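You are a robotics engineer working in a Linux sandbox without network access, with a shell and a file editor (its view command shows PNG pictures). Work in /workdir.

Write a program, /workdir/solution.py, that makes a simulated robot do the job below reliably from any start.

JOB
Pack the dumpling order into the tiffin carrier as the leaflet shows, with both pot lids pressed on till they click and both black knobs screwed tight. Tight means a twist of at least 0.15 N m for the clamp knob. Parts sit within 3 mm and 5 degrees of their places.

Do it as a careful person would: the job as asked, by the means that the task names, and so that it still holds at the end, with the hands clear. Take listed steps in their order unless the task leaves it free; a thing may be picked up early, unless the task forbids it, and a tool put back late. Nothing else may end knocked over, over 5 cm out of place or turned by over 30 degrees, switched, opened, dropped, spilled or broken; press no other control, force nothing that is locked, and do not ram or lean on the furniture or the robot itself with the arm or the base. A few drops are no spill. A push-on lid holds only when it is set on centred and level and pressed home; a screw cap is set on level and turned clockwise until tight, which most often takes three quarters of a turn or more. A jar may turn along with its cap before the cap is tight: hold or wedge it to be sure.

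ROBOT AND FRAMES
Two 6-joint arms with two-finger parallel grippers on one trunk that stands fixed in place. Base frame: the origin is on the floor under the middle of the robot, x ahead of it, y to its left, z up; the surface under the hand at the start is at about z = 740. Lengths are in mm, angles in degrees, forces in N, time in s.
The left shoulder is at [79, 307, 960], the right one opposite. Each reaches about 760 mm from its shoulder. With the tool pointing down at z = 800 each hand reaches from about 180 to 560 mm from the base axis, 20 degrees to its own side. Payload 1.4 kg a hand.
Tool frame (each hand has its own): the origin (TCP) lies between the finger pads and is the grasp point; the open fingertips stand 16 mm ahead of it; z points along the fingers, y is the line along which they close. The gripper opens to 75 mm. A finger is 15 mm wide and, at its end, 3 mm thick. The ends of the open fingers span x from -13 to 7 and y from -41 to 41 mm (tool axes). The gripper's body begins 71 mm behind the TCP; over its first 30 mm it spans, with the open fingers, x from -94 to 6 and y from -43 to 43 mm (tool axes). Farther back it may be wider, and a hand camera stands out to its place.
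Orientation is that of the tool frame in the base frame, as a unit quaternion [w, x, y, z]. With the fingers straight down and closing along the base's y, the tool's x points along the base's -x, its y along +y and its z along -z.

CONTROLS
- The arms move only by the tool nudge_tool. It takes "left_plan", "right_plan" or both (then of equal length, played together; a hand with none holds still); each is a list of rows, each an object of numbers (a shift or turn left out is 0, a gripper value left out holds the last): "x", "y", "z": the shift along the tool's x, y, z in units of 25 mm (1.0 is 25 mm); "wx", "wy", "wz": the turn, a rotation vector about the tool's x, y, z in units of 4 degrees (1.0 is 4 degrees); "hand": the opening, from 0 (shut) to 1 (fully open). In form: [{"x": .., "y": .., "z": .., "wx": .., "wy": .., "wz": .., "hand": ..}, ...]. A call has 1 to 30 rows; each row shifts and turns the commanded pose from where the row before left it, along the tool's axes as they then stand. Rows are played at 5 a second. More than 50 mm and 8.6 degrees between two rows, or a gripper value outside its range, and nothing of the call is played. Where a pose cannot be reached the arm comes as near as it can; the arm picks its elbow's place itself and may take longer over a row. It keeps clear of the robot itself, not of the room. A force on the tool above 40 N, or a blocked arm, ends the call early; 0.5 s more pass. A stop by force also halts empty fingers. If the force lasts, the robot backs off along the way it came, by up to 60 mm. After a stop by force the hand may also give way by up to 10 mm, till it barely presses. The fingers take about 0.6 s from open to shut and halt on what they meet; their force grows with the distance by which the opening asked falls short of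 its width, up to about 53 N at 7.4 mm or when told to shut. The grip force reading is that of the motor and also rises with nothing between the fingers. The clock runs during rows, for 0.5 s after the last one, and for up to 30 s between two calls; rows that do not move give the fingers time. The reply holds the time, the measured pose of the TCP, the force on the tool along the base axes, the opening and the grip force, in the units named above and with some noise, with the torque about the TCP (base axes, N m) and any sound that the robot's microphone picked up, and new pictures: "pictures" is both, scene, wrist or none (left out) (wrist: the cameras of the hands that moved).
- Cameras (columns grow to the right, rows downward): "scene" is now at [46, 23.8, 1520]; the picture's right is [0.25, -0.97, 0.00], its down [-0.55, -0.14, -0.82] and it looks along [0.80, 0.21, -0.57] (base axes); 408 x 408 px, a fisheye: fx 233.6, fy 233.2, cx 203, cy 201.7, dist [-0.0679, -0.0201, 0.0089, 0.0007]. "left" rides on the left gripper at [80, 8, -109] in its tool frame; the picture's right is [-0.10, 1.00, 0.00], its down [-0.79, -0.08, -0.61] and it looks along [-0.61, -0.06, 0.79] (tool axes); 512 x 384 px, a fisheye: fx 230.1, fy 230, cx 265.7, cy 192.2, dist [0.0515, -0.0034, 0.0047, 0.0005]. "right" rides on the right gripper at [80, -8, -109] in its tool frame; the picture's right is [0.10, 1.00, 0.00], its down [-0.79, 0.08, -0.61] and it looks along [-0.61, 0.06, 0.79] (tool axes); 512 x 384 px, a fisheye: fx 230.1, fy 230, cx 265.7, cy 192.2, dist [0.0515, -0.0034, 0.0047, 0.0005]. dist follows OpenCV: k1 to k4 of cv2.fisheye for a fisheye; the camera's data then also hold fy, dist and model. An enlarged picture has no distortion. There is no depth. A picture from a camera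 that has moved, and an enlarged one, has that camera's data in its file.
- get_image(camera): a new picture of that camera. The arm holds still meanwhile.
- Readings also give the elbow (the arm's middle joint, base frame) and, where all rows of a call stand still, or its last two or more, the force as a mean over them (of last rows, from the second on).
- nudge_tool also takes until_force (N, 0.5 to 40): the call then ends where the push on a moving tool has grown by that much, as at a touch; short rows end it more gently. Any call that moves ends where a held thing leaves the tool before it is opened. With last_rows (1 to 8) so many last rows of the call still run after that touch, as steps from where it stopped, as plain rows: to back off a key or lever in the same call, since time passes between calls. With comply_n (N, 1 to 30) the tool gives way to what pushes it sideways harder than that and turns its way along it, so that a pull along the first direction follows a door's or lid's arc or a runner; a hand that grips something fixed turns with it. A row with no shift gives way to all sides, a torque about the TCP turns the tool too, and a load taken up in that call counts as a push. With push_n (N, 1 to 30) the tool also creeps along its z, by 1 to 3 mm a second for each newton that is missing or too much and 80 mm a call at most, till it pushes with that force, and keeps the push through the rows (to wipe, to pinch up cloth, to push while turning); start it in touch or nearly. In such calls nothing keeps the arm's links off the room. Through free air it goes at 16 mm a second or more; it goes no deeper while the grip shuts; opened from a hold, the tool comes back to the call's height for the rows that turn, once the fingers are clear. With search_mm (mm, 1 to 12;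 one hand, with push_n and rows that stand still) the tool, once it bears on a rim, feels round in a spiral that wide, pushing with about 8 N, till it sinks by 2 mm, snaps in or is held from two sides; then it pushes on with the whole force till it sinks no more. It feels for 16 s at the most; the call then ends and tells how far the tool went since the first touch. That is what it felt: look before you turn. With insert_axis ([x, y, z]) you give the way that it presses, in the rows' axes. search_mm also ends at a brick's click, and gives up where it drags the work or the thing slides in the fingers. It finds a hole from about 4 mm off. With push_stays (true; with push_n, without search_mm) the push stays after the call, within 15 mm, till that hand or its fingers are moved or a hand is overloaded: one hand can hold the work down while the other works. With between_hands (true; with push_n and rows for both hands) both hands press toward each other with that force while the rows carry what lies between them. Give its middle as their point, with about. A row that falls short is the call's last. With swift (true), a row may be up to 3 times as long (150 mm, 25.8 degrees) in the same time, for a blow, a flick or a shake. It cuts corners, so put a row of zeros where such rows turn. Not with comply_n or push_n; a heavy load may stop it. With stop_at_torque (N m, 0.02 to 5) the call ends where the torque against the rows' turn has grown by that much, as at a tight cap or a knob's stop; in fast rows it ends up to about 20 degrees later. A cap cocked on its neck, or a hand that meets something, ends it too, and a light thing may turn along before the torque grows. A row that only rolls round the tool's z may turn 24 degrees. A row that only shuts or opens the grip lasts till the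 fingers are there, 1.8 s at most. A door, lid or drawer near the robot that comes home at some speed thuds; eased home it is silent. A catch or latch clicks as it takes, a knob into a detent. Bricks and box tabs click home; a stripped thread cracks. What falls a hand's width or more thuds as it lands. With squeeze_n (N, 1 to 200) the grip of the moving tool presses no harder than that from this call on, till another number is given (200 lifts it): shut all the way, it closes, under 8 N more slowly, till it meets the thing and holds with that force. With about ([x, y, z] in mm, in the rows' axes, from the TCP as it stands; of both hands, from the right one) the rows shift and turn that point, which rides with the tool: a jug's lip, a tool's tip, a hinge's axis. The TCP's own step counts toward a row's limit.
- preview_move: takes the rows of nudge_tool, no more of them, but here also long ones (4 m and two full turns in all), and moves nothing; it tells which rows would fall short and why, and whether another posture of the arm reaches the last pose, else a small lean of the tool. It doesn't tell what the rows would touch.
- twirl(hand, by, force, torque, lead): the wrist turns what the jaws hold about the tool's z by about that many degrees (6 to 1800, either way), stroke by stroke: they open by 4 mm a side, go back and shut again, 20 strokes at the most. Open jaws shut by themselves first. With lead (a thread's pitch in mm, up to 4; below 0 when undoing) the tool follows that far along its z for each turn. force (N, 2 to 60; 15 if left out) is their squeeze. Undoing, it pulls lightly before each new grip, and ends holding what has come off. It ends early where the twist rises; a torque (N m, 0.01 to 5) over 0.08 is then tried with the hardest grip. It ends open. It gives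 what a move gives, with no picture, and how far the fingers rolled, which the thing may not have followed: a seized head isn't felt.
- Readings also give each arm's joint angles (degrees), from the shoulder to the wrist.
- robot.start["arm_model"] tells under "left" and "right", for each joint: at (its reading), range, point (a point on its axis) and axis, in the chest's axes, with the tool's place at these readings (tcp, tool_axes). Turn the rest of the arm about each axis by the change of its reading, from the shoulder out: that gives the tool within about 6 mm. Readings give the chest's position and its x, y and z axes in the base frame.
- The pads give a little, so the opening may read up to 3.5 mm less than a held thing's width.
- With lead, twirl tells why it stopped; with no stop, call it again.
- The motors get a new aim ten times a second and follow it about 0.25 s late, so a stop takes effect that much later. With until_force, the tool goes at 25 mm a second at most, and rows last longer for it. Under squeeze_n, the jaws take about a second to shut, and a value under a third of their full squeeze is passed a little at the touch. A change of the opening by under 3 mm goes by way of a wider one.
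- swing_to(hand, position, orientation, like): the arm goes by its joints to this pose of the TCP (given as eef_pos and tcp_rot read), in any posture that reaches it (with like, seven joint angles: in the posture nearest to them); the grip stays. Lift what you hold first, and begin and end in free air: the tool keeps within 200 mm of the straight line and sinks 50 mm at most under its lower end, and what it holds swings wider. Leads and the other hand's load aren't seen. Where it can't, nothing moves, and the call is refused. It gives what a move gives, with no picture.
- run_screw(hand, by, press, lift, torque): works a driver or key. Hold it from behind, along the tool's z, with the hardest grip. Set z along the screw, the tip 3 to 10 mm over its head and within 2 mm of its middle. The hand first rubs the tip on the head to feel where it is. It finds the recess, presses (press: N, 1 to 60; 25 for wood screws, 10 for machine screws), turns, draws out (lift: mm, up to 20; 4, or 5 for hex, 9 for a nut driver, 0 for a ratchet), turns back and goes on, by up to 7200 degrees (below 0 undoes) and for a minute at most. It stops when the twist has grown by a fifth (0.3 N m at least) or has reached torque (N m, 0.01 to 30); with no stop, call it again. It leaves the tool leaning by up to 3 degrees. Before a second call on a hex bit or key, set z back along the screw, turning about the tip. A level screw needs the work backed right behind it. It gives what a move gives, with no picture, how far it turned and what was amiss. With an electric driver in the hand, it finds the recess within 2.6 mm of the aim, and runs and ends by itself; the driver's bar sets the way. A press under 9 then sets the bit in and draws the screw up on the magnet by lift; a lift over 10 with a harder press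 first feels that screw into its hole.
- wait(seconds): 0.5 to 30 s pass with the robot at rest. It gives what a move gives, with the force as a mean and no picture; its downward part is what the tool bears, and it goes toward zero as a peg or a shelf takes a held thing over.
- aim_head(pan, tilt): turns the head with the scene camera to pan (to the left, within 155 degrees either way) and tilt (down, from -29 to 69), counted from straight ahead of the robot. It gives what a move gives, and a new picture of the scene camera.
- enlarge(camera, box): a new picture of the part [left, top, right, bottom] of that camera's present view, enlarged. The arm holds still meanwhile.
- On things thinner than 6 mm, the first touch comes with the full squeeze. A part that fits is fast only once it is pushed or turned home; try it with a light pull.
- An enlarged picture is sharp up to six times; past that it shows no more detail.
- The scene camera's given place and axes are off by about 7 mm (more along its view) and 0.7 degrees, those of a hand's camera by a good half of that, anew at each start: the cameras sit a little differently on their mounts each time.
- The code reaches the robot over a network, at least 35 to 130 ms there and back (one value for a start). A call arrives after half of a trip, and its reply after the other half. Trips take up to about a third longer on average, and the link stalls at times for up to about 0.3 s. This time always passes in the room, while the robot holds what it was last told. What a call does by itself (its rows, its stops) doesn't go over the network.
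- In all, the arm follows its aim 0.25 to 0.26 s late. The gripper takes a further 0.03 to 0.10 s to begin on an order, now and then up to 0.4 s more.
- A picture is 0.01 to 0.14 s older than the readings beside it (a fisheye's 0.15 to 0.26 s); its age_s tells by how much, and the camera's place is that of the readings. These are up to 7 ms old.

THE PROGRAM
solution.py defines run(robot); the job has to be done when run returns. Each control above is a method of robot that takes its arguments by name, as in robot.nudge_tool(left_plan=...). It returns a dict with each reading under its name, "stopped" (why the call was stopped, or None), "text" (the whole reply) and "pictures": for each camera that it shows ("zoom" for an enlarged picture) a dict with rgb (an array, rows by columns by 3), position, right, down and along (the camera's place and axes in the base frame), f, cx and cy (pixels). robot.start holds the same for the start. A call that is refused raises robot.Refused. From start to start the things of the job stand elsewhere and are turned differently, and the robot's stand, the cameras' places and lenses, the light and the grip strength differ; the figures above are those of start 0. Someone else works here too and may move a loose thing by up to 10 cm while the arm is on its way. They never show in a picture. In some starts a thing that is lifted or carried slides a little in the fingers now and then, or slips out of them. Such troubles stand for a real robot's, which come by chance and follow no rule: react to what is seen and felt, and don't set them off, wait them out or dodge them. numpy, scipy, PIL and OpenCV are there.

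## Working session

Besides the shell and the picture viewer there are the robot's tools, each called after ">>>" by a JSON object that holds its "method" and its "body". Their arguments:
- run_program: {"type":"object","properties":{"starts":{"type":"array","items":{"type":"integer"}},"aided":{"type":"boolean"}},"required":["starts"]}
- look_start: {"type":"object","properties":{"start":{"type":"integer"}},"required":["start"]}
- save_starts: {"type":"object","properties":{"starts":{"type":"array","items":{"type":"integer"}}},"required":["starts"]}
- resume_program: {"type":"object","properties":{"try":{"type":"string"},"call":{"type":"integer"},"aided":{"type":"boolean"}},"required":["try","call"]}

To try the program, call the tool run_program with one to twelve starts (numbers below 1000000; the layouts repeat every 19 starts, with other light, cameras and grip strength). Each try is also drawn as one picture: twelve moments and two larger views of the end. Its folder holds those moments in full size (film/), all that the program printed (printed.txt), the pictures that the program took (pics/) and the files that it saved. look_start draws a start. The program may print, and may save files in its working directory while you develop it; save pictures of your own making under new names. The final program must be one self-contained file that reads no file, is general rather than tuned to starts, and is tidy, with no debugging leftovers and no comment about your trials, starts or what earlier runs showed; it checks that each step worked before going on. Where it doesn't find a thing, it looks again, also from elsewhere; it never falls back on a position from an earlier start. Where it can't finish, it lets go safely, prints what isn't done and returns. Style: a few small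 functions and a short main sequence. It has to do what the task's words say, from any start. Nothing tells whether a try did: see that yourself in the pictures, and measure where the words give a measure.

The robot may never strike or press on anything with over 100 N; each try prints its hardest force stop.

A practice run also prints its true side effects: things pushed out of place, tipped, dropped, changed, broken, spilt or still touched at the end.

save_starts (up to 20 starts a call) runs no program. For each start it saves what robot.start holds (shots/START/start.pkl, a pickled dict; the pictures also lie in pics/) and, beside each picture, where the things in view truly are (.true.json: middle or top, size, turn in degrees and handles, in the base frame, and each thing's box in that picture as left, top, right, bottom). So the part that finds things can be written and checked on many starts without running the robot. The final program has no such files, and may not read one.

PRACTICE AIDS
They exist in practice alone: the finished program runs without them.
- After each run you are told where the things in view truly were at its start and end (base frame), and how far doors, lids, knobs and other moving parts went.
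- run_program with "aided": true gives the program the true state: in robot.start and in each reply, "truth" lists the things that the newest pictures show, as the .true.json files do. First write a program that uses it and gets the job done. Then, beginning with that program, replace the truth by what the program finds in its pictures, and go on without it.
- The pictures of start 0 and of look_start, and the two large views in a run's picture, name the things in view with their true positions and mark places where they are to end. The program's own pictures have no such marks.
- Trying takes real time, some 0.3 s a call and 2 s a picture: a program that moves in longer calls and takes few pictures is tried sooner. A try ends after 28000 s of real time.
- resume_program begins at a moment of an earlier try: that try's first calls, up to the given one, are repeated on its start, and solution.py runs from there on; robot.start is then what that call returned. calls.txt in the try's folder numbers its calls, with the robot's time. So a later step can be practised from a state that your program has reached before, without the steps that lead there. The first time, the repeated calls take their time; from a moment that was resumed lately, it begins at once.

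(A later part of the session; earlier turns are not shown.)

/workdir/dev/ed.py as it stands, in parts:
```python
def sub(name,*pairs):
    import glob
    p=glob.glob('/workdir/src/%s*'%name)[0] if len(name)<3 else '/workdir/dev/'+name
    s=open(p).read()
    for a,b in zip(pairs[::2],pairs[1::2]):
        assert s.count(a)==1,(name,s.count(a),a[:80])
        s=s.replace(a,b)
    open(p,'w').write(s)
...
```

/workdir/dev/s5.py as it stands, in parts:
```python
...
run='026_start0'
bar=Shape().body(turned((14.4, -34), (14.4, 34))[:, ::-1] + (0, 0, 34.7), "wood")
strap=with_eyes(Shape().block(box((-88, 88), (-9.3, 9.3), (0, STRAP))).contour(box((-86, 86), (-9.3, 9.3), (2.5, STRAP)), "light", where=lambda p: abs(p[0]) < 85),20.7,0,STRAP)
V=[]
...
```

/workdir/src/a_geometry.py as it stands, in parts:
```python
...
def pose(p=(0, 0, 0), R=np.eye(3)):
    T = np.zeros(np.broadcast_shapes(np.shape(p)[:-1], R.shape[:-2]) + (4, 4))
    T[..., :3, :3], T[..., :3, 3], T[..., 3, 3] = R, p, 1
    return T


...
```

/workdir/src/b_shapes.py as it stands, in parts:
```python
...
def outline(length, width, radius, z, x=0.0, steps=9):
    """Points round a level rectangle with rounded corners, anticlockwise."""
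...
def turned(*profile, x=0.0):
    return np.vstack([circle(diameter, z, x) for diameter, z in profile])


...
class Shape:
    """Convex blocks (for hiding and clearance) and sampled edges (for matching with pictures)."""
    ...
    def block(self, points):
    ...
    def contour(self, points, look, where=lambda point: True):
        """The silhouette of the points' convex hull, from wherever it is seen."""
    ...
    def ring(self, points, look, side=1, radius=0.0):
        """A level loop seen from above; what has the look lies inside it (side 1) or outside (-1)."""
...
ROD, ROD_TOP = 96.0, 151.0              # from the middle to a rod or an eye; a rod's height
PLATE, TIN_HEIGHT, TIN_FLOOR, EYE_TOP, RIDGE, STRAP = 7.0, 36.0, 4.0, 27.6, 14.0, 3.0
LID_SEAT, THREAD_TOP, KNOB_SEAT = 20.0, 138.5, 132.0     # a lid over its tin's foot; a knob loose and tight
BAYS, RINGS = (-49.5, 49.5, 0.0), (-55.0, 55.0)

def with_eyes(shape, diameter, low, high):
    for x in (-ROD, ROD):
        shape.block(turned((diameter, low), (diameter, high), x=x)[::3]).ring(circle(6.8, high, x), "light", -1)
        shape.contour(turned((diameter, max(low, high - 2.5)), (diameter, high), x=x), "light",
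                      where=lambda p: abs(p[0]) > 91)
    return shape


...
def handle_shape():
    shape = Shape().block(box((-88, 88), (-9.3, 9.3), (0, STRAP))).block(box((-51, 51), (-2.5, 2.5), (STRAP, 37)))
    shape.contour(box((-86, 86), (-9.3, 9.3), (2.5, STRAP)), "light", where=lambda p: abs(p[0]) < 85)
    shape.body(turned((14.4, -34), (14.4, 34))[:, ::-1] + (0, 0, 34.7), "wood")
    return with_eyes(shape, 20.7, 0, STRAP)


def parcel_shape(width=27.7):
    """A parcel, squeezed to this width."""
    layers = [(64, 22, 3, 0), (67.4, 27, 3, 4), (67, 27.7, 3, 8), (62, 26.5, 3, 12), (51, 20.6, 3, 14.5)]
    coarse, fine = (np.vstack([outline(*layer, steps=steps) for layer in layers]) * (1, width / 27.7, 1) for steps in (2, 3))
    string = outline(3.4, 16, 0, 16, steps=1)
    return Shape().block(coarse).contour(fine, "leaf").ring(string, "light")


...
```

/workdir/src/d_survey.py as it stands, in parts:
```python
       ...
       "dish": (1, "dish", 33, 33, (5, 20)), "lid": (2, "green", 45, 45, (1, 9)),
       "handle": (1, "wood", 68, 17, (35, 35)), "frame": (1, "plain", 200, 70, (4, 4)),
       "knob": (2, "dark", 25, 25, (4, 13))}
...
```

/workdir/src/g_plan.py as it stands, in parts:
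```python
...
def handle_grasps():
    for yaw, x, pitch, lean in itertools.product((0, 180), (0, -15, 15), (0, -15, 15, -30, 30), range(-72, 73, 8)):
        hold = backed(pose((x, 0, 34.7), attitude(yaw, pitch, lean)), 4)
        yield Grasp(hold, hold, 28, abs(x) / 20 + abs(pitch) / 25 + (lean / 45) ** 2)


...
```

```bash
cd /workdir && cat src/h_moves.py src/i_main.py
```

```text
# ---------------------------------------------------------------- picking up and setting down

# For each kind: the squeeze, and the width of what lies between the fingers.
GRIPS = {"parcel": (3, 23.5), "pot": (25, 38), "dish": (25, 35), "lid": (30, 45), "knob": (40, 25.7),
         "cover": (50, 23), "handle": (50, 14.4)}
TIN_GRIP = (200, 2.8)
ROOM = Thing("room", np.eye(4))


def expect(condition, trouble):
    if not condition:
        raise Setback(trouble)


def go(arm, goal, step=20.0, **options):
    stopped = arm.move(goal, step, **options)
    expect(not stopped and arm.miss(goal) < 35, stopped or "the %s hand is blocked" % arm.side)


def park(world, arm):
    if abs(arm.target - PARKED).max() > 5:
        stopped = arm.follow(route(world, arm, PARKED, arm.width))
        expect(not stopped, stopped)


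def travel(world, arm, goal, opening=None):
    stopped = arm.follow(route(world, arm, arm.aim(goal), opening or arm.width), opening=opening)
    expect(not stopped, stopped)


def use(world, arm):
    """Gets the other arm out of this one's way."""
    for other in world.arms:
        if other is not arm:
            park(world, other)
    if world.busy is not arm:
        arm.reset()
    world.busy = arm


def back_off(world, arm, thing):
    go(arm, backed(arm.hand.T, way_out(world, arm, arm.hand.T, arm.width, thing) or 56), 9)


def see(world, arm, thing, shift):
    """Looks at a thing that may be off by about shift: along the rod that it is on, or else lying flat."""
    freedom = level(shift, shift * 30 / thing.shape.size * bool(thing.shape.period))
    if thing.parent and thing.parent.kind == "frame":
        freedom = np.array([0, 0, shift, 0, 0, 0])
    share, seen = world.look(arm, {thing: freedom}, reach=max(6, 1.6 * shift))[thing]
    expect(share > (.25 if thing.parent else .4) and seen > 8, "the %s is not where it was" % thing.kind)


def reach_for(world, arm, thing, tool, opening):
    """Brings the open fingers round the thing, to the pose tool in its frame."""
    back = way_out(world, arm, thing.T @ tool, opening, thing)
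    expect(back, "no room for the hand at the %s" % thing.kind)
    travel(world, arm, backed(thing.T @ tool, back), opening)
    see(world, arm, thing, 4)
    arm.arrive(backed(thing.T @ tool, 26), 1.5)
    see(world, arm, thing, 1.5)
    go(arm, thing.T @ tool, 7)
    if 1.4 < arm.miss(thing.T @ tool) < 7:
        arm.trim(.6)
        arm.arrive(thing.T @ tool, 1.4, tries=2)
    expect(arm.miss(thing.T @ tool) < 4, "the hand can't get to the %s" % thing.kind)


def pick_up(world, arm, thing, grasp):
    use(world, arm)
    reach_for(world, arm, thing, grasp.pick, grasp.opening)
    tool, (force, width) = thing.T @ grasp.pick, GRIPS.get(thing.kind, TIN_GRIP)
    up = way_out(world, arm, tool, grasp.opening, thing, load_of(thing, grasp.hold)) or 40
    plumb = pose(R=rot(0, np.degrees(np.arctan2(-grasp.hold[2, 0], -grasp.hold[2, 2])), 0))
    arm.pads.local = pose(apply(inv(arm.hand.T), tool[:3, 3]) * (1, 0, 1)) @ plumb
    arm.grip(0, force)
    expect(max(width - 5, 1.2) < arm.width < width + 4, "the fingers missed the %s" % thing.kind)
    arm.held, arm.origin = thing, thing.T
    thing.parent, thing.local = arm.pads, inv(grasp.hold @ plumb)
    if thing.kind == "parcel":
        thing.shape = parcel_shape(arm.width + .5)
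    go(arm, shifted(tool, up * UP), 10)
    arm.trim()
    check_held(world, arm, 3, .8)


def check_held(world, arm, across=.25, down=1.5, close=()):
    """Measures how the thing lies in the fingers; it may have moved so far across and down."""
    thing = arm.held
    shares = world.look(arm, {arm.pads: slide(thing, across, down)}, close, 3 + 1.7 * max(across, down))
    expect(shares[thing][0] > .35, "the %s has slipped" % thing.kind)
    return shares


def holding_at(arm, T):
    """The tool's pose at which what it holds is at T."""
    return T @ inv(arm.held.T) @ arm.hand.T


def clearance_over(world, arm, T, least=-2.0):
    """How far above T the held thing is in the open; None if the hand can't lift it there."""
    tool = holding_at(arm, T)
    return way_out(world, arm, tool, release_width(arm.held), arm.held, load_of(arm.held, inv(T) @ tool), least)


def easiest_seat(world, arm, holder, options):
    """Of poses in the holder's frame, each with a cost, the easiest for the thing as it lies in the hand."""
    poses, costs = map(np.array, zip(*options))
    costs = costs + strain(arm, holding_at(arm, holder.T @ poses))
    for least, k in itertools.product((NEAR, 0, -2), costs.argsort()[:min(80, np.isfinite(costs).sum())]):
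        if clearance_over(world, arm, holder.T @ poses[k], least):
            return poses[k]
    raise Setback("no room to set the %s down" % arm.held.kind)


def bring(world, arm, goal):
    """Carries the held thing to the open air over its goal."""
    travel(world, arm, holding_at(arm, shifted(goal, (clearance_over(world, arm, goal) or 60) * UP)))


def align(world, arm, holder, seat, height, tolerance, close=False):
    """Holds the thing over its seat (a pose in the holder's frame), by eye."""
    thing = arm.held
    ends = [(x, 0, 0) for x in (-1, 1)] * np.array(thing.shape.corners[:, 0].max() * .9 * bool(thing.shape.period))
    for k in range(5):
        spots = [(apply(thing.T, end + (0, 0, 12)), 70) for end in np.unique(ends, axis=0)] if close and k else ()
        shares = check_held(world, arm, close=spots)
        carrier = {part: shares[part] for part in world.stack()}
        expect(agreement(carrier) > .25 or not k and sum(seen for _, seen in carrier.values()) < 60,
               "the carrier is not where it was")
        tool, spots = holding_at(arm, shifted(holder.T @ seat, height * UP)), apply(inv(arm.hand.T) @ thing.T, ends)
        if k and arm.miss(tool, spots) < tolerance + .1 * (k - 1):
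            return
        arm.arrive(tool, .9 * tolerance, spots)


def let_go(world, arm, holder, seat):
    """Opens the fingers and draws them back; should they meet something as they open, it tries a little higher."""
    thing = arm.held
    for _ in range(3):
        if arm.grip(release_width(thing)) > release_width(thing) - 2:
            break
        arm.grip(0, GRIPS.get(thing.kind, TIN_GRIP)[0])
        go(arm, shifted(arm.true(arm.target), 2.5 * UP))
    arm.held, arm.bias, thing.shape = None, arm.bias * .3, SHAPES[thing.kind]
    thing.parent, thing.local = None if holder is ROOM else holder, flat(*seat[:3, 3], yaw_of(seat))
    back_off(world, arm, thing)


def set_down(world, arm, spot):
    """Sets the held thing on the table."""
    thing = arm.held
    bring(world, arm, spot)
    check_held(world, arm)
    arm.arrive(holding_at(arm, shifted(spot, 10 * UP)), 2)
    go(arm, holding_at(arm, spot), 4)
    let_go(world, arm, ROOM, spot)
    thing.local[2, 3] = TABLE
    see(world, arm, thing, 2.5)


def set_in(world, arm, tin, seat):
    """Sets the held thing into its bay or ring."""
    thing = arm.held
    bring(world, arm, tin.T @ seat)
    align(world, arm, tin, seat, 10, 1.1)
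    go(arm, holding_at(arm, shifted(tin.T @ seat, -UP)), 4)
    let_go(world, arm, tin, seat)
    see(world, arm, thing, 2)
    turn = wrap(yaw_of(thing.local) - yaw_of(seat))
    expect(norm(thing.local[:2, 3] - seat[:2, 3]) < 2.6 and abs(turn) < 4, "the %s is off its place" % thing.kind)


def cap(world, arm, tin, seat):
    """Sets the held lid on its pot; unless it clicks at once, the shut fingers press it home."""
    lid, arm.clicked = arm.held, False
    pot = min(world.of_kind("pot"), key=lambda pot: norm(pot.at - apply(tin.T, seat[:3, 3])))
    bring(world, arm, tin.T @ seat)
    world.look(arm, {pot: level(.7, 0)})
    seat = flat(*pot.local[:2, 3], seat[2, 3], yaw_of(seat))
    align(world, arm, tin, seat, 12, .9, close=True)
    go(arm, holding_at(arm, shifted(tin.T @ seat, -3 * UP)), 3)
    let_go(world, arm, tin, seat)
    if not arm.clicked:
        arm, grasp = stand_over(world, lid)
        arm.clicked, top = False, backed(pose((0, 0, 10), grasp.hold[:3, :3]), 16)
        reach_for(world, arm, lid, backed(top, 5), 0)
        for depth in (9, 16, 24):
            if not arm.clicked:
                go(arm, backed(lid.T @ top, -depth), 4)
        go(arm, backed(lid.T @ top, 60), 9)
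    expect(arm.clicked, "the lid doesn't click")


def stand_over(world, thing):
    """The arm and the upright grasp with which to work on a thing where it is."""
    way = find_way(world, thing, [(thing.T, 0)], upright=True)
    expect(way, "no hand gets at the %s" % thing.kind)
    use(world, way.arm)
    return way.arm, way.grasp


def is_home(world, arm, thing):
    """Whether a thing on the rods has gone all the way down."""
    seat, spots = thing.local, thing.shape.corners * (1, 1, 0)
    close = [(apply(thing.T, (0, 0, 10)), max(2.4 * thing.shape.size, 80))]
    freedom = np.array([.7, .7, 3, 2, 2, .5] if thing.shape.big else [.3, .3, 3, 0, 0, 0])
    share, _ = world.look(arm, {thing: freedom}, close)[thing]
    proud, thing.local = (apply(thing.local, spots)[:, 2] - seat[2, 3]).max(), seat
    return share > .4 and proud < 3.5


def thread(world, arm, frame, seat):
    """Lowers the held thing's eyes over the rods, down to its seat. After a miss it aims a little nearer or farther."""
    thing = arm.held
    eyes = np.array([(x, 0, EYE_TOP - 3 if "tin" in thing.kind else 0) for x in ((-ROD, ROD) if thing.shape.big else [0])])
    above = ROD_TOP - eyes[0, 2] - seat[2, 3]
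    bring(world, arm, frame.T @ seat)
    for shift in (0, 1.3, -2.6, 1.3, 2.6, -5.2, 2.6):
        arm.pads.local = arm.pads.local @ pose((shift, 0, 0))
        align(world, arm, frame, seat, above + 4.5, .9, close=True)
        go(arm, holding_at(arm, shifted(frame.T @ seat, (above - (10 if thing.shape.big else 14)) * UP)), 2.5)
        check_held(world, arm, down=3, close=[(p, 70) for p in apply(thing.T, eyes)])
        at = apply(inv(frame.T) @ thing.T, eyes)
        if at[:, 2].max() < ROD_TOP - 4.5 and norm(abs(at[:, :2]) - (ROD, 0), axis=1).max() < 4:
            break
        go(arm, shifted(arm.hand.T, 14 * UP), 5)
    else:
        raise Setback("the %s won't go onto the rods" % thing.kind)
    for height in [*np.arange(above - 50, 10, -45), 6] if above > 25 else ():
        go(arm, holding_at(arm, shifted(frame.T @ seat, height * UP)), 5)
        check_held(world, arm)
    go(arm, holding_at(arm, shifted(frame.T @ seat, -2.5 * UP)), 4)
    let_go(world, arm, frame, seat)
    if not is_home(world, arm, thing):
        thing.attach(None)
        raise Setback("the %s hasn't gone down the rods" % thing.kind)


def screw(world, knob, tight):
    """Turns a knob on its rod down by some turns, or till a fresh grip finds it tight."""
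    arm, grasp = stand_over(world, knob)
    reach_for(world, arm, knob, grasp.pick, grasp.opening)
    start, fast = knob.local[2, 3], False
    for _ in range(5 if tight else 1):
        if not fast:
            rolled, stopped = arm.twirl(1080)
            fast = stopped and rolled < 45
    back_off(world, arm, knob)
    arm.reset()
    knob.local[2, 3] = KNOB_SEAT if tight else start - 3 * LEAD
    see(world, arm, knob, 4)
    expect(fast == tight and knob.local[2, 3] < (KNOB_SEAT + 2.5 if tight else THREAD_TOP - 1.2), "the knob isn't down")


# ---------------------------------------------------------------- making room, and bringing things within reach

def put_aside(world, thing, spots):
    """Carries the thing to one of the spots (the first ones rather), if a hand can."""
    goals = [(T, k / 4) for k, spot in enumerate(spots) for T in alike(thing, spot)]
    way = goals and find_way(world, thing, goals)
    if way:
        pick_up(world, way.arm, thing, way.grasp)
        set_down(world, way.arm, easiest_seat(world, way.arm, ROOM, goals))
    return bool(way)


def clear_away(world, thing, reserved):
    return put_aside(world, thing, itertools.islice(free_spots(world, thing, reserved), 16))


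def rake(world, thing, arm, tool, stroke):
    """Draws the thing toward the robot with the shut fingers, and finds it anew."""
    use(world, arm)
    hook = inv(thing.T) @ tool
    travel(world, arm, shifted(tool, 32 * UP), 0)
    see(world, arm, thing, 4)
    arm.arrive(shifted(thing.T @ hook, 18 * UP), 1.5)
    see(world, arm, thing, 1.5)
    go(arm, thing.T @ hook, 5)
    go(arm, shifted(thing.T @ hook, stroke), 7)
    thing.T = shifted(thing.T, stroke)
    go(arm, shifted(arm.hand.T, 40 * UP), 7)
    park(world, arm)
    world.forget(thing)
    world.survey()


def bring_near(world, thing, goals):
    """For a thing that no hand carries to a goal in one go: sets it down half way, rakes it, or clears its front."""
    def leads_on(spot):
        with thing.supposed(spot):
            way = find_way(world, thing, goals, tries=40)
        return way and way.cost < 5

    if put_aside(world, thing, filter(leads_on, itertools.islice(free_spots(world, thing), 30))):
        return
    if way := "tin" not in thing.kind and find_rake(world, thing):
        return rake(world, thing, *way)
    front = thing.at + np.outer(np.arange(0, 130, 20), (-1, 0, 0)) + 10 * UP
    others = sorted((other for other in world.things if not other.parent and other not in (thing, world.stack()[0])),
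                    key=lambda other: other.distance(front).min())
    expect(any(clear_away(world, other, [Thing(other.kind, other.T)]) for other in others if other.distance(front).min() < 60),
           "the %s is out of reach" % thing.kind)


def draw_frame(world, frame, path):
    """Draws the frame along the path with a hand on each rod."""
    holds = {arm: rod_grasp(world, arm, frame, path) for arm in world.arms}
    for arm, hold in holds.items():
        reach_for(world, arm, frame, hold, 30)
    for arm in holds:
        arm.grip(0)
        expect(3 < arm.width < 8, "the fingers missed a rod")
    play({arm: [arm.aim(shifted(T @ hold, 6 * UP)) for T in path[:1] + path] for arm, hold in holds.items()})
    for arm in holds:
        arm.trim()
    play({arm: [arm.aim(shifted(path[-1] @ hold, z * UP)) for z in (6, 6, 3, 0, -3)] for arm, hold in holds.items()})
    shift = np.mean([arm.hand.at - (path[-1] @ hold)[:3, 3] for arm, hold in holds.items()], 0)
    frame.T = shifted(path[-1], shift * (1, 1, 0))
    for arm in holds:
        arm.grip(30)
        arm.bias = arm.bias * 0
    for arm in holds:
        back_off(world, arm, frame)
        see(world, arm, frame, 6)


def fetch_frame(world):
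    frame = world.of_kind("frame")[0]
    path, blockers = plan_station(world, frame)
    reserved = [Thing("frame", T) for T in [*path[::2], *shifted(path[-1], box((-20, 20), (-20, 20), [0]))]]
    while blockers:
        moved = next((thing for thing in blockers if clear_away(world, thing, reserved)), None)
        expect(moved, "the frame's way can't be cleared")
        blockers.remove(moved)
    draw_frame(world, frame, path)


# ---------------------------------------------------------------- the job

# A step brings a thing of a kind to x and z in the frame of its holder; one with no way to place it screws a knob down.
Step = collections.namedtuple("Step", "place kind holder x z")
LEAFLET = [Step(thread, "blue tin", "frame", 0, PLATE),
           *(Step(set_in, "parcel", "blue tin", x, TIN_FLOOR) for x in BAYS),
           Step(thread, "yellow tin", "frame", 0, PLATE + TIN_HEIGHT),
           *(Step(set_in, "parcel", "yellow tin", x, TIN_FLOOR) for x in BAYS),
           Step(thread, "red tin", "frame", 0, PLATE + 2 * TIN_HEIGHT),
           Step(set_in, "dish", "red tin", 0, TIN_FLOOR),
           *(Step(set_in, "pot", "red tin", x, TIN_FLOOR) for x in RINGS),
           *(Step(cap, "lid", "red tin", x, LID_SEAT) for x in RINGS),
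           Step(thread, "cover", "frame", 0, PLATE + 3 * TIN_HEIGHT),
           Step(thread, "handle", "frame", 0, KNOB_SEAT - STRAP),
           *(Step(thread, "knob", "frame", x, THREAD_TOP) for x in (-ROD, ROD)),
           # One knob is run part way down first, or the other would lever the handle's far end up.
           Step(None, "knob", "frame", ROD, KNOB_SEAT + 3),
           *(Step(None, "knob", "frame", x, KNOB_SEAT) for x in (-ROD, ROD))]


def open_steps(world):
    return [step for step in LEAFLET if world.packed.get(step) not in world.things]


def pack(world, step):
    """Brings the easiest thing of the step's kind to its place; if none can be brought, one is got nearer."""
    holder, loose = world.of_kind(step.holder)[0], world.loose(step.kind)
    options = seats(loose[0], step.x, step.z)
    goals = [(holder.T @ T, cost) for T, cost in options]
    loose = [thing for thing in loose if thing.at[2] > TABLE + PLATE] or loose
    ways = {thing: way for thing in loose if (way := find_way(world, thing, goals))}
    if not ways:
        return bring_near(world, min(loose, key=lambda thing: thing.at[0]), goals)
    thing = min(ways, key=lambda thing: ways[thing].cost)
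    arm = ways[thing].arm
    pick_up(world, arm, thing, ways[thing].grasp)
    step.place(world, arm, holder, easiest_seat(world, arm, holder, options))
    world.packed[step] = thing


def tighten(world, step):
    knob = min(world.of_kind("knob"), key=lambda knob: abs(knob.local[0, 3] - step.x))
    screw(world, knob, step.z == KNOB_SEAT)
    world.packed[step] = knob


def outlook(arm, x, y, z, pitch=0, roll=0):
    """A pose from which the hand's camera overlooks the table; y and roll count toward the arm's own side."""
    side = SIDES[arm.side]
    return pose((x, y * side, z), attitude(-8 * side, pitch) @ rot(0, 0, roll * side))


def get_ready(world):
    """Finds the parts, and learns where the hands and their cameras truly are."""
    play({arm: sweep(arm.q, PARKED, 5) for arm in world.arms})
    world.survey()
    for arm in world.arms:
        world.find_fingertips(arm)
        arm.follow(sweep(arm.q, arm.aim(outlook(arm, 430, 220, 940)), 5))
        world.find_bearings(arm)
        for T in (outlook(arm, 560, 250, 920, pitch=30), outlook(arm, 480, 260, 900, roll=75)):
            travel(world, arm, T)
            world.look(arm, reach=10)
        park(world, arm)


def lay_down(world, arm):
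    """Lifts the held thing clear and puts it on a free spot that the hand reaches, or back where it lay."""
    thing = arm.held
    go(arm, shifted(arm.hand.T, (clearance_over(world, arm, thing.T) or 20) * UP), 6)
    world.look(arm, {arm.pads: slide(thing, 6, 6)}, reach=14)
    spots = [(spot, k / 20) for k, spot in enumerate(itertools.islice(free_spots(world, thing), 200))]
    spots += [(flat(*arm.origin[:2, 3], TABLE, yaw_of(arm.origin)), 2)] * int(arm.origin[2, 3] < TABLE + 1)
    goals = [(shifted(T, drop * UP), cost + 10 * drop)
             for spot, cost in spots for T in alike(thing, spot)[::1 if thing.shape.period else 3] for drop in (0, 6)]
    expect(goals, "no room for the %s" % thing.kind)
    set_down(world, arm, easiest_seat(world, arm, ROOM, goals))


def withdraw(world, arm):
    """Ends whatever the hand was doing: it lays down what it still holds, opens and parks."""
    if thing := arm.held:
        force, width = GRIPS.get(thing.kind, TIN_GRIP)
        if arm.grip(0, force) > max(width - 5, 1.2):
            lay_down(world, arm)
        else:
            arm.held = None
            world.forget(thing)
    if abs(arm.target - PARKED).max() > 5:
        arm.grip(min(arm.width + 8, 75))
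        if clearance(world, arm, arm.q[None], arm.width, None)[0] < WIDE:
            go(arm, backed(arm.hand.T, 40), 8)
        park(world, arm)
    arm.reset()


def find_missing(world):
    """Looks for what the scene camera didn't find with the hands' cameras."""
    for arm, (x, y) in itertools.product(world.arms, ((480, 120), (480, 380), (380, 200))):
        if world.missing():
            use(world, arm)
            travel(world, arm, outlook(arm, x, y, 960, pitch=15), 75)
            world.look(arm)
            world.seek(TopView([arm.snap()], world.bounds))
    expect(not world.missing(), "not found: %s" % ", ".join(world.missing()))


def clear_hands(world):
    for arm in world.arms:
        withdraw(world, arm)


def take_stock(world):
    clear_hands(world)
    world.survey()
    find_missing(world)


def frame_is_near(world):
    frame = world.of_kind("frame")[0]
    return (frame.at[0] < max(world.bounds[0] + 42, 430) + 20 and abs(frame.at[1]) < 50
            and abs(wrap(yaw_of(frame.T) - 90, 180)) < 15)


def advance(world, step):
    if not world.packed and not frame_is_near(world):
        fetch_frame(world)
    else:
        (pack if step.place else tighten)(world, step)


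def attempt(action, world, *details):
    """Whether the action went through without a setback."""
    try:
        action(world, *details)
        return True
    except (Setback, world.robot.Refused) as trouble:
        print("Setback:", trouble)
        return False


def work(world):
    """Does the open steps in order, and takes stock after each setback. Returns when done or getting nowhere."""
    tries, sure = collections.Counter(), True
    while (steps := open_steps(world)) and tries[steps[0]] < 8:
        tries[steps[0]] += 1
        sure = (sure and not world.missing() or attempt(take_stock, world)) and attempt(advance, world, steps[0])


def run(robot):
    world = World(robot)
    attempt(get_ready, world)
    work(world)
    if not any(attempt(clear_hands, world) for _ in range(3)):
        print("Not done: clearing the hands")
    for step in open_steps(world):
        print("Not done: %s the %s (%s)" % ("placing" if step.place else "screwing down", step.kind, step.holder))
```

```bash
cd /workdir && cat dev/exp.py dev/xp.py dev/rec.py dev/load.py dev/ed.py solution.py; cat dev/mock.py
```

```text
hook()
import traceback
def attempt(action,w,*a):
    try: action(w,*a); return True
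    except (Setback,w.robot.Refused) as e:
        print('Setback [%d]'%w.robot.n,str(e)[:90],[f.name for f in traceback.extract_tb(e.__traceback__) if f.name not in('h','expect','attempt','advance')][-3:])
        w.setbacks=getattr(w,'setbacks',0)+1
        if w.setbacks>12: raise RuntimeError('too many setbacks')
        return False
def finish(w):
    try: work(w)
    except Exception: print('!',traceback.format_exc()[-500:])
    w.setbacks=0; attempt(clear_hands,w); print('! open',[LEAFLET.index(s) for s in open_steps(w)]); final(w)
def experiment(robot):
    w=World(Recorder(robot)); attempt(get_ready,w); checkpoint(w,'ready'); finish(w)
def tool(x,y,z,heading=0,tilt=0,roll=0):
    return pose((x,y,z),rot(0,0,heading)@rot(0,-tilt,0)@rot(0,0,roll)@DOWN)
fmt=lambda v:'['+' '.join('%.1f'%x for x in v)+']'
def dump(w,a,name):
    vs=[({**{k:x for k,x in v.picture.items() if k!='rgb'},'png':cv2.imencode('.png',v.picture['rgb'])[1]},v.camera.T,v.camera is w.head) for v in w.views if hasattr(v,'picture')]
    pickle.dump(dict(views=vs,things=[(t.kind,t.T,t is a.held,t.parent.kind if t.parent else None) for t in w.things],arms=[([p.T for p in b.parts],b.width,b is a) for b in w.arms]),open('%04d_%s.look'%(w.robot.n,name),'wb'))
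def undump(f):
    d=pickle.load(open(f,'rb')); parts=[]; things=[]
    for Ts,width,me in d['arms']:
        ps=[Thing('part',T) for T in Ts]
        for p,sh in zip(ps,(FOREARM_SHAPE,WRIST_SHAPE,hand_shape(round(width)))): p.shape,p.margin=sh,1.5
        parts+=ps
        if me: hand,wd=ps[2],width
    for k,T,held,par in d['things']:
        t=Thing(k,T,hand if held else None); t.held,t.par=held,par; things.append(t)
        if held and k=='parcel': t.shape=parcel_shape(wd+.5)
    views=[View({**p,'rgb':cv2.imdecode(p['png'],1)},Thing('camera',T,None if sc else hand)) for p,T,sc in d['views']]
    return views,things,things+parts,hand
def hook():
    v0=View.__init__
    def vi(s,p,c): v0(s,p,c); s.picture=p
    View.__init__=vi
    import inspect,traceback
    g=globals(); look0,arrive0,survey0=World.look,Arm.arrive,World.survey
    def look(w,a,free={},close=(),reach=6.):
        h=a.hand.T; old={t:t.local for t in list(free)+([a.pads] if a.held else [])}; sh=look0(w,a,free,close,reach)
        name='_'.join(f.function for f in inspect.stack(0)[2:0:-1])
        print('[%d] %s %.2f'%(w.robot.n,name,agreement(sh)),a.side[0],fmt(gap(h,a.hand.T)),*[f'| {t.kind} {sh[a.held if t is a.pads else t][0]:.2f} {fmt(gap(np.eye(4) if t is a.pads else T,t.local))}' for t,T in old.items()],
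              *['LOW %s %.2f/%d'%(t.kind,*v) for t,v in sh.items() if v[0]<.25 and v[1]>25],flush=True); shot(w,name); dump(w,a,name); return sh
    def arrive(a,G,tol,spots=((0,0,0),),tries=4):
        n=a.robot.n; arrive0(a,G,tol,spots,tries); print('    arrive %d miss %.1f'%(a.robot.n-n,a.miss(G,spots)),fmt(gap(G,a.hand.T)) if a.miss(G,spots)>tol else '')
    def survey(w):
        old={t:t.at for t in w.things}; survey0(w)
        print('[%d] survey'%w.robot.n,len(w.things),w.missing(),*(['new %s %s'%(t.kind,fmt([*t.at,yaw_of(t.T)])) for t in w.things if t not in old] if old else []),*['gone %s %s'%(t.kind,fmt(p)) for t,p in old.items() if t not in w.things],flush=True)
    fu0=World.follow_up
    def fu(w,t,v): p=t.at; fu0(w,t,v); print('   follow_up',t.kind,fmt(p),'->',fmt(t.at))
    World.look,Arm.arrive,World.survey,World.follow_up=look,arrive,survey,fu
    log=open('log.txt','w'); import builtins
    def pr(*a,**k):
        builtins.print(*a,file=log,flush=True)
        if str(a[0]).startswith(('Setback','Not done','t=','!')): builtins.print(*a)
    g['print']=pr
    def wrapf(name,before=None,after=None):
        f=g[name]
        @functools.wraps(f)
        def h(*a,**k):
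            if before: before(*a,**k)
            r=f(*a,**k)
            if after: after(*a,**k)
            return r
        g[name]=h
    def bp(w,step): print('== step',LEAFLET.index(step),step.kind,step.x,'[%d] t=%.0f'%(w.robot.n,w.robot.t),flush=True); checkpoint(w,'s%d_%d'%(LEAFLET.index(step),w.robot.n))
    wrapf('pack',bp); wrapf('tighten',bp)
    wrapf('fetch_frame',lambda w:checkpoint(w,'fetch_%d'%w.robot.n))
    wrapf('draw_frame',lambda w,f,p:(print('== draw',fmt([*f.at,yaw_of(f.T)]),'->',fmt(p[-1][:2,3])),checkpoint(w,'draw_%d'%w.robot.n)),lambda w,f,p:print('   frame',fmt([*f.at,yaw_of(f.T)])))
    ih=g['is_home']
    def ih2(w,a,t): r=ih(w,a,t); print('-- home',t.kind,r); return r
    g['is_home']=ih2
    wrapf('take_stock',lambda w:checkpoint(w,'stock_%d'%w.robot.n))
    wrapf('pick_up',lambda w,a,t,gr:print('-- pick',t.kind,fmt([*t.at,yaw_of(t.T)]),a.side,'cost %.1f tilt %.0f'%(gr.cost,180-tilt_of(t.T@gr.pick)),fmt(gr.hold[:3,3]),flush=True),lambda w,a,t,gr:print('   width',a.width))
    def al(w,a,*_): g['_last']=a.held
    def lies(w,a,*_):
        t=_last; print('-- lies',t.kind,fmt([*t.local[:3,3],yaw_of(t.local)]),'world',fmt([*t.at,yaw_of(t.T)]),flush=True)
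    for n in ('set_down','set_in','cap','thread'): wrapf(n,al,lies)
    def lg(w,a,holder,seat): state(a,'let go',holder)
    wrapf('let_go',lg)
    wrapf('rake',lambda w,t,a,tool,s:(print('-- rake',t.kind,fmt([*t.at,yaw_of(t.T)]),a.side,'tilt %.0f'%(180-tilt_of(tool)),fmt(s)),checkpoint(w,'rake_%d'%w.robot.n)))
    wrapf('bring_near',lambda w,t,go:print('-- near',t.kind))
    tw0=Arm.twirl
    def tw(a,angle): r=tw0(a,angle); print('   twirl',r,a.width,fmt(a.hand.at),[l for l in a.reply['text'].split('\n') if not l.startswith(('left_','right_','chest','head ','time'))]); return r
    Arm.twirl=tw
    LEAFLET[:]=[s._replace(place=g[s.place.__name__]) if s.place else s for s in LEAFLET]
def final(w):
    print('t=%.0f calls %d'%(w.robot.t,w.robot.n)); checkpoint(w,'end')
    for t in w.things:
        if t.parent or t.kind=='frame': print('  ',t.kind,fmt([*t.at,yaw_of(t.T)]),fmt([*t.local[:3,3],yaw_of(t.local)]))
ALL=np.array([5,5,5,5,5,5.])
def truth(r,*names):
    for t in r.get('truth') or []:
        if any(n in t['name'] for n in names): print('      T',t['name'],t['centre'],'size',t['size'],'yaw',t['yaw'],'tilt',t.get('tilt'),t.get('foot_top_z'))
def tsnap(w,a,*names): truth(w.robot.get_image(camera=a.side),*names)
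def state(a,tag,holder=None):
    r=a.reply; t=a.held
    print('   ',tag,'[%d]'%a.robot.n,'hand',fmt(a.hand.at),'F',r[a.side+'_wrist_force'],'M',r[a.side+'_torque'],'w',a.width,*([fmt((inv(holder.T)@t.T)[:3,3]),'tilt %.1f'%tilt_of(t.T)] if t and holder else []))
"""development only: records calls, saves overlays and checkpoints"""
import os,pickle,time,copy
class Recorder:
    def __init__(s,robot,n=0): s._r=robot; s.start=robot.start; s.Refused=robot.Refused; s.n=n; s.f=open('calls.pkl','wb'); s.t=robot.start.get('time',0)
    def __getattr__(s,name):
        if name.startswith('__'): raise AttributeError(name)
        def f(**k):
            t0=time.time(); r=getattr(s._r,name)(**k); s.n+=1; s.t=r.get('time',s.t)
            pickle.dump((s.n,name,k,{a:b for a,b in r.items() if a!='pictures'},time.time()-t0),s.f); s.f.flush()
            if r.get('stopped'): print('   [%d] stopped:'%s.n,r['stopped'][:110])
            if 'sound' in r['text'].lower() or 'heard' in r['text'].lower(): print('   [%d]'%s.n,[l for l in r['text'].split('\n') if 'sound' in l.lower() or 'heard' in l.lower()])
            return r
        return f
    def __getstate__(s): return {'n':s.n}
    def __setstate__(s,d): s.__dict__.update(d)
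def calls(run):
    out=[]
    with open(glob.glob(f'/workdir/runs/{run}*/calls.pkl')[0],'rb') as f:
        while True:
            try: out.append(pickle.load(f))
            except EOFError: return out
def checkpoint(world,name):
    v=world.__dict__.pop('views',None)
    pickle.dump(world,open(name+".pkl","wb")); world.views=v; pass
def restore(robot,run,name):
    w=pickle.load(open(glob.glob(f'/workdir/runs/{run}*/{name}.pkl')[0],'rb')); R=Recorder(robot,w.robot.n); w.robot=R
    for t in w.things: t.shape=SHAPES[t.kind]
    for a in w.arms: a.robot=R; a.parts[0].shape,a.parts[1].shape=FOREARM_SHAPE,WRIST_SHAPE
    return w
def shot(world,name,views=None,things=None):
    ims=[overlay(v,things or world.things,world.hiders(),1) for v in (views or world.views)]
    H=max(i.shape[0] for i in ims); ims=[np.pad(i,((0,H-i.shape[0]),(0,0),(0,0))) for i in ims]
    cv2.imwrite('%04d_%s.jpg'%(world.robot.n,name),np.hstack(ims)[...,::-1],[1,90])
import glob,sys,pickle,time,json
sys.path.insert(0,'/workdir/dev')
for f in sorted(glob.glob('/workdir/src/*.py')): exec(compile(open(f).read(),f,'exec'))
from view import *
np.set_printoptions(precision=2,suppress=True,linewidth=170)
def overlay(view,things,others,scale=2,gain=130):
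    im=cv2.resize(np.clip(view.rgb*gain,0,255).astype(np.uint8),None,fx=scale,fy=scale,interpolation=cv2.INTER_CUBIC)
    for t in things:
        p,n,l=view.edges(t,others)
        if len(p)==0: continue
        W=apply(t.T,p); off,cl,sc=view.match(W,n@t.T[:3,:3].T,l,1.5)
        for uv,o,c,s in zip(view.pixels(W),off,cl,sc):
            ok=c>.5 and abs(o)<2*np.hypot(.35/s,.2)+.2
            cv2.circle(im,tuple((((uv+.5)*scale-.5)*16).astype(int)),14,(0,255,255) if ok else (255,0,255),-1,cv2.LINE_AA,4)
    return im
def from_truth(truth):
    out=[]
    for t in truth:
        n=t['name']; c=t['centre']
        k={'carrier frame':'frame','steamed leaf parcel':'parcel','sauce tin':'red tin','sauce pot':'pot','chilli dish':'dish','tin cover':'cover','carrying handle':'handle','sauce pot lid':'lid','parcel tin':'blue tin' if c[1]>100 else 'yellow tin'}.get(n,n)
        out.append(Thing(k,flat(c[0],c[1],t['foot_top_z'][0],t['yaw'])))
    return out
exec(compile(open('/workdir/dev/rec.py').read(),'rec.py','exec'))
exec(compile(open('/workdir/dev/xp.py').read(),'xp.py','exec'))
def sub(name,*pairs):
    import glob
    p=glob.glob('/workdir/src/%s*'%name)[0] if len(name)<3 else '/workdir/dev/'+name
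    s=open(p).read()
    for a,b in zip(pairs[::2],pairs[1::2]):
        assert s.count(a)==1,(name,s.count(a),a[:80])
        s=s.replace(a,b)
    open(p,'w').write(s)
def fn(name,start,new,end=None):
    """replaces the def that begins with start (up to the next def/class/constant at the same indent)"""
    import glob,re
    p=glob.glob('/workdir/src/%s*'%name)[0]; s=open(p).read()
    assert s.count(start)==1,(name,s.count(start),start)
    a=s.index(start); ind=len(start)-len(start.lstrip())
    m=re.compile(r'\n\n+ {0,%d}\S'%ind).search(s,a); b=m.start() if m else len(s.rstrip())
    s=s[:a]+new.strip('\n')+s[b:] if new.strip() else s[:a].rstrip('\n')+s[b:]
    open(p,'w').write(s)
import os; os.environ['OMP_NUM_THREADS']='1'; os.environ['OPENBLAS_NUM_THREADS']='1'
import sys; sys.path.insert(0,'/workdir/dev')
import load,traceback
exec(compile(open('/workdir/dev/exp.py').read(),'/workdir/dev/exp.py','exec'),load.__dict__)
def run(robot):
    try: load.experiment(robot)
    except Exception:
        t=traceback.format_exc(); load.print(t) if hasattr(load,'print') else 0; print('CRASH',t[-300:])
"""whole sequence on an ideal robot, with the looks stubbed; random setbacks with a seed"""
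from load import *
import load as L,random,traceback
W=pickle.load(open('/workdir/dev/worlds.pkl','rb'))
SLACK*=0
class Mock:
    class Refused(Exception): pass
    def __init__(s,k):
        s.start=pickle.load(open(f'/workdir/shots/{k}/start.pkl','rb')); s.n=0; s.rows=0; s.width={a:75 for a in SIDES}; s.tw=0
        def rd(a): w,x,y,z=s.start[a+'_tcp_rot']; return pose(s.start[a+'_eef_pos'],Rotation.from_quat([x,y,z,w]).as_matrix())
        s.T={a:rd(a) for a in SIDES}
    def aim_head(s,**k): return s.start
    def reply(s,**k):
        s.n+=1; r=dict(stopped=None,heard=random.choice(['snap',None]),**k)
        for a in SIDES:
            x,y,z,w=Rotation.from_matrix(s.T[a][:3,:3]).as_quat(); r.update({a+'_tcp_rot':[w,x,y,z],a+'_eef_pos':s.T[a][:3,3],a+'_gripper_width':s.width[a]})
        return r
    def nudge_tool(s,**k):
        json.dumps(k)
        for a in SIDES:
            for ro in k.get(a+'_plan',[]):
                d=np.array([25*ro.get(c,0) for c in 'xyz']); t=np.array([4.*ro.get('w'+c,0) for c in 'xyz']); s.rows+=1
                assert norm(d)<=50 and norm(t)<=8.6 and 0<=ro.get('hand',0)<=1 and len(k[a+'_plan'])<=30
                s.T[a]=s.T[a]@pose(d,rot(t))
                if 'hand' in ro:
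                    s.width[a]=ro['hand']*75
                    if ro['hand']==0 and 'squeeze_n' in k:
                        p=s.w.arms[a=='right'].hand.at[None]; t=min(s.w.things,key=lambda t:t.distance(p)[0])
                        s.width[a]=5.8 if t.kind=='frame' else GRIPS.get(t.kind,TIN_GRIP)[1]
        return s.reply()
    def swing_to(s,**k): json.dumps(k); return s.reply()
    def twirl(s,**k):
        json.dumps(k); s.tw+=1; r=s.reply(**{'fingers rolled':1080 if s.tw%3==1 else 20}); r['stopped']=None if s.tw%3==1 else 'torque'
        if s.tw==1: s.tw=0 if not hasattr(s,'first') else 1; s.first=1
        return r
def sim(arg):
    k,p=arg; random.seed(k); R=Mock(k); w=R.w=World(R); w.things=[Thing(kd,T) for kd,T in W[k][0]]; w.bounds=tuple(W[k][1:3]); w.ground=ndimage.maximum_filter(W[k][3],25); w.leeway=CELL*ndimage.distance_transform_edt(W[k][3]==TABLE)-6
    out=[]; L.print=lambda *a:out.append(' '.join(map(str,a))[9:]); gone=[]
    def look(w,a,free={},close=(),reach=6.):
        R.n+=1+len(close)+bool(close); v=(.1,100) if random.random()<p else (.8,100); return collections.defaultdict(lambda:v)
    f0=World.__dict__.get('f0',World.forget); World.f0=f0
    def forget(w,t): gone.append(t); f0(w,t)
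    def survey(w): R.n+=10; w.things+=[Thing(t.kind,flat(*t.at[:2],TABLE,yaw_of(t.T))) for t in gone]; gone[:]=[]
    World.look,World.survey,World.forget=look,survey,forget; t0=time.time()
    try:
        play({arm: sweep(arm.q, PARKED, 5) for arm in w.arms}); work(w); clear_hands(w)
    except Exception: out.append(traceback.format_exc()[-700:])
    print('s%d'%k,'calls',R.n,'rows',R.rows,'open',len(open_steps(w)),'%.0fs'%(time.time()-t0),out,flush=True)
if __name__=='__main__':
    multiprocessing.Pool(2).map(sim,[(int(s),float(sys.argv[1])) for s in sys.argv[2:] or range(19)],1)
```

```bash
cd /workdir && rm -rf src_bak4 && cp -r src src_bak4 && cd dev && cat > /tmp/e1.py <<'EOF'
import sys; sys.path.insert(0,'/workdir/dev')
from ed import *
# A
sub('b','27.6, 14.0, 3.0','27.6, 14.0, 5.0','20.0, 138.5, 132.0','20.0, 138.5, 134.0',
 '''def with_eyes(shape, diameter, low, high):''','''def with_eyes(shape, diameter, low, high, rim=2.5):''',
 '''shape.contour(turned((diameter, max(low, high - 2.5)), (diameter, high), x=x), "light",
                      where=lambda p: abs(p[0]) > 91)''','''shape.contour(turned((diameter, high - rim), (diameter, high), x=x), "light", where=lambda p: abs(p[0]) > 91)''',
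 '(STRAP, 37)))','(STRAP, 38.3)))','(2.5, STRAP)), "light"','(STRAP - .5, STRAP)), "light"','+ (0, 0, 34.7), "wood")','+ (0, 0, BAR), "wood")',
 'with_eyes(shape, 20.7, 0, STRAP)','with_eyes(shape, 20.7, 0, STRAP, .5)',
 'PLATE, TIN_HEIGHT, TIN_FLOOR, EYE_TOP, RIDGE, STRAP = 7.0, 36.0, 4.0, 27.6, 14.0, 5.0','PLATE, TIN_HEIGHT, TIN_FLOOR, EYE_TOP, RIDGE, STRAP, BAR = 7.0, 36.0, 4.0, 27.6, 14.0, 5.0, 36.0',
 '''    string = outline(3.4, 16, 0, 16, steps=1)
    return Shape().block(coarse).contour(fine, "leaf").ring(string, "light")''','''    return Shape().block(coarse).contour(fine, "leaf")''')
sub('d','68, 17, (35, 35))','68, 17, (36, 36))') if '68, 17, (35, 35))' in open('/workdir/src/d_survey.py').read() else sub('c','68, 17, (35, 35))','68, 17, (36, 36))')
sub('g','pose((x, 0, 34.7), attitude','pose((x, 0, BAR), attitude')
EOF
python3 /tmp/e1.py; grep -n "34.7\|BAR" ../src/*; cat k1.py; ls ../runs | tail -8; grep -n "twirl" ../runs/026_start0/log.txt | cut -c1-330
```

```text
../src/b_shapes.py:90:PLATE, TIN_HEIGHT, TIN_FLOOR, EYE_TOP, RIDGE, STRAP, BAR = 7.0, 36.0, 4.0, 27.6, 14.0, 5.0, 36.0
../src/b_shapes.py:133:    shape.body(turned((14.4, -34), (14.4, 34))[:, ::-1] + (0, 0, BAR), "wood")
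../src/g_plan.py:34:        hold = backed(pose((x, 0, BAR), attitude(yaw, pitch, lean)), 4)
import sys,glob,pickle,numpy as np
def calls(run):
    out=[]
    with open(glob.glob(f'/workdir/runs/{run}*/calls.pkl')[0],'rb') as f:
        while True:
            try: out.append(pickle.load(f))
            except EOFError: return out
C=calls(sys.argv[1]); a,b=map(int,sys.argv[2:4]); last=None
for n,name,k,r,_ in C:
    if a<=n<=b:
        s=''
        if name=='twirl':
            h=k['hand']; s='twirl %s %s pos %s rot %s w %s F %s M %s | %s'%(h,k['by'],r[h+'_eef_pos'],r[h+'_tcp_rot'],r[h+'_gripper_width'],r[h+'_wrist_force'],r[h+'_torque'],[l for l in r['text'].split('\n') if not l.startswith(('left_','right_','chest','head ','time'))])
        elif name in('nudge_tool','swing_to'):
            h='left' if 'left_plan' in k or k.get('hand')=='left' else 'right'; s='%s %s pos %s F %s'%(name[:5],h,r[h+'_eef_pos'],r[h+'_wrist_force'])
        t=' '.join('%s %s %s t%s;'%(t['name'][-6:],t['centre'],t['foot_top_z'],t.get('tilt','')) for t in r.get('truth') or [] if any(x in t['name'] for x in sys.argv[4:]))
        if t==last: t=''
        elif t: last=t
        if s or t: print(n,s,t)
025_start0
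025_start13
025_start16
025_start6
026_start0
026_start13
026_start16
026_start6
477:   twirl (1080.0, False) 40.3 [421.8 96.7 890.1] ['fingers rolled: 1080.0', 'strokes: 7']
483:   twirl (1080.0, False) 39.6 [418.7 -93.9 903.6] ['fingers rolled: 1080.0', 'strokes: 7']
484:   twirl (427.0, False) 39.3 [417.3 -94.0 905.2] ['fingers rolled: 427.0', 'strokes: 5']
486:   twirl (480.0, False) 0.0 [417.1 -94.5 905.4] ['fingers rolled: 480.0', 'strokes: 4', 'stopped: the grip shut on nothing']
488:   twirl (0.0, False) 0.0 [417.2 -94.5 905.4] ['fingers rolled: 0.0', 'strokes: 0', 'stopped: the jaws are shut, and hold nothing']
490:   twirl (0.0, False) 0.0 [417.2 -94.4 905.4] ['fingers rolled: 0.0', 'strokes: 0', 'stopped: the jaws are shut, and hold nothing']
499:   twirl (298.0, True) 39.9 [417.3 -96.9 893.9] ['fingers rolled: 298.0', 'strokes: 6', 'stopped: the twist at the wrist rose to the torque asked for']
501:   twirl (4.0, True) 38.9 [417.4 -97.5 892.5] ['fingers rolled: 4.0', 'strokes: 2', 'stopped: the twist at the wrist rose to the torque asked for']
508:   twirl (632.0, False) 59.7 [419.8 98.0 891.3] ['fingers rolled: 632.0', 'strokes: 6']
510:   twirl (17.0, True) 38.9 [419.6 94.4 891.0] ['fingers rolled: 17.0', 'strokes: 2', 'stopped: the twist at the wrist rose to the torque asked for']
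```

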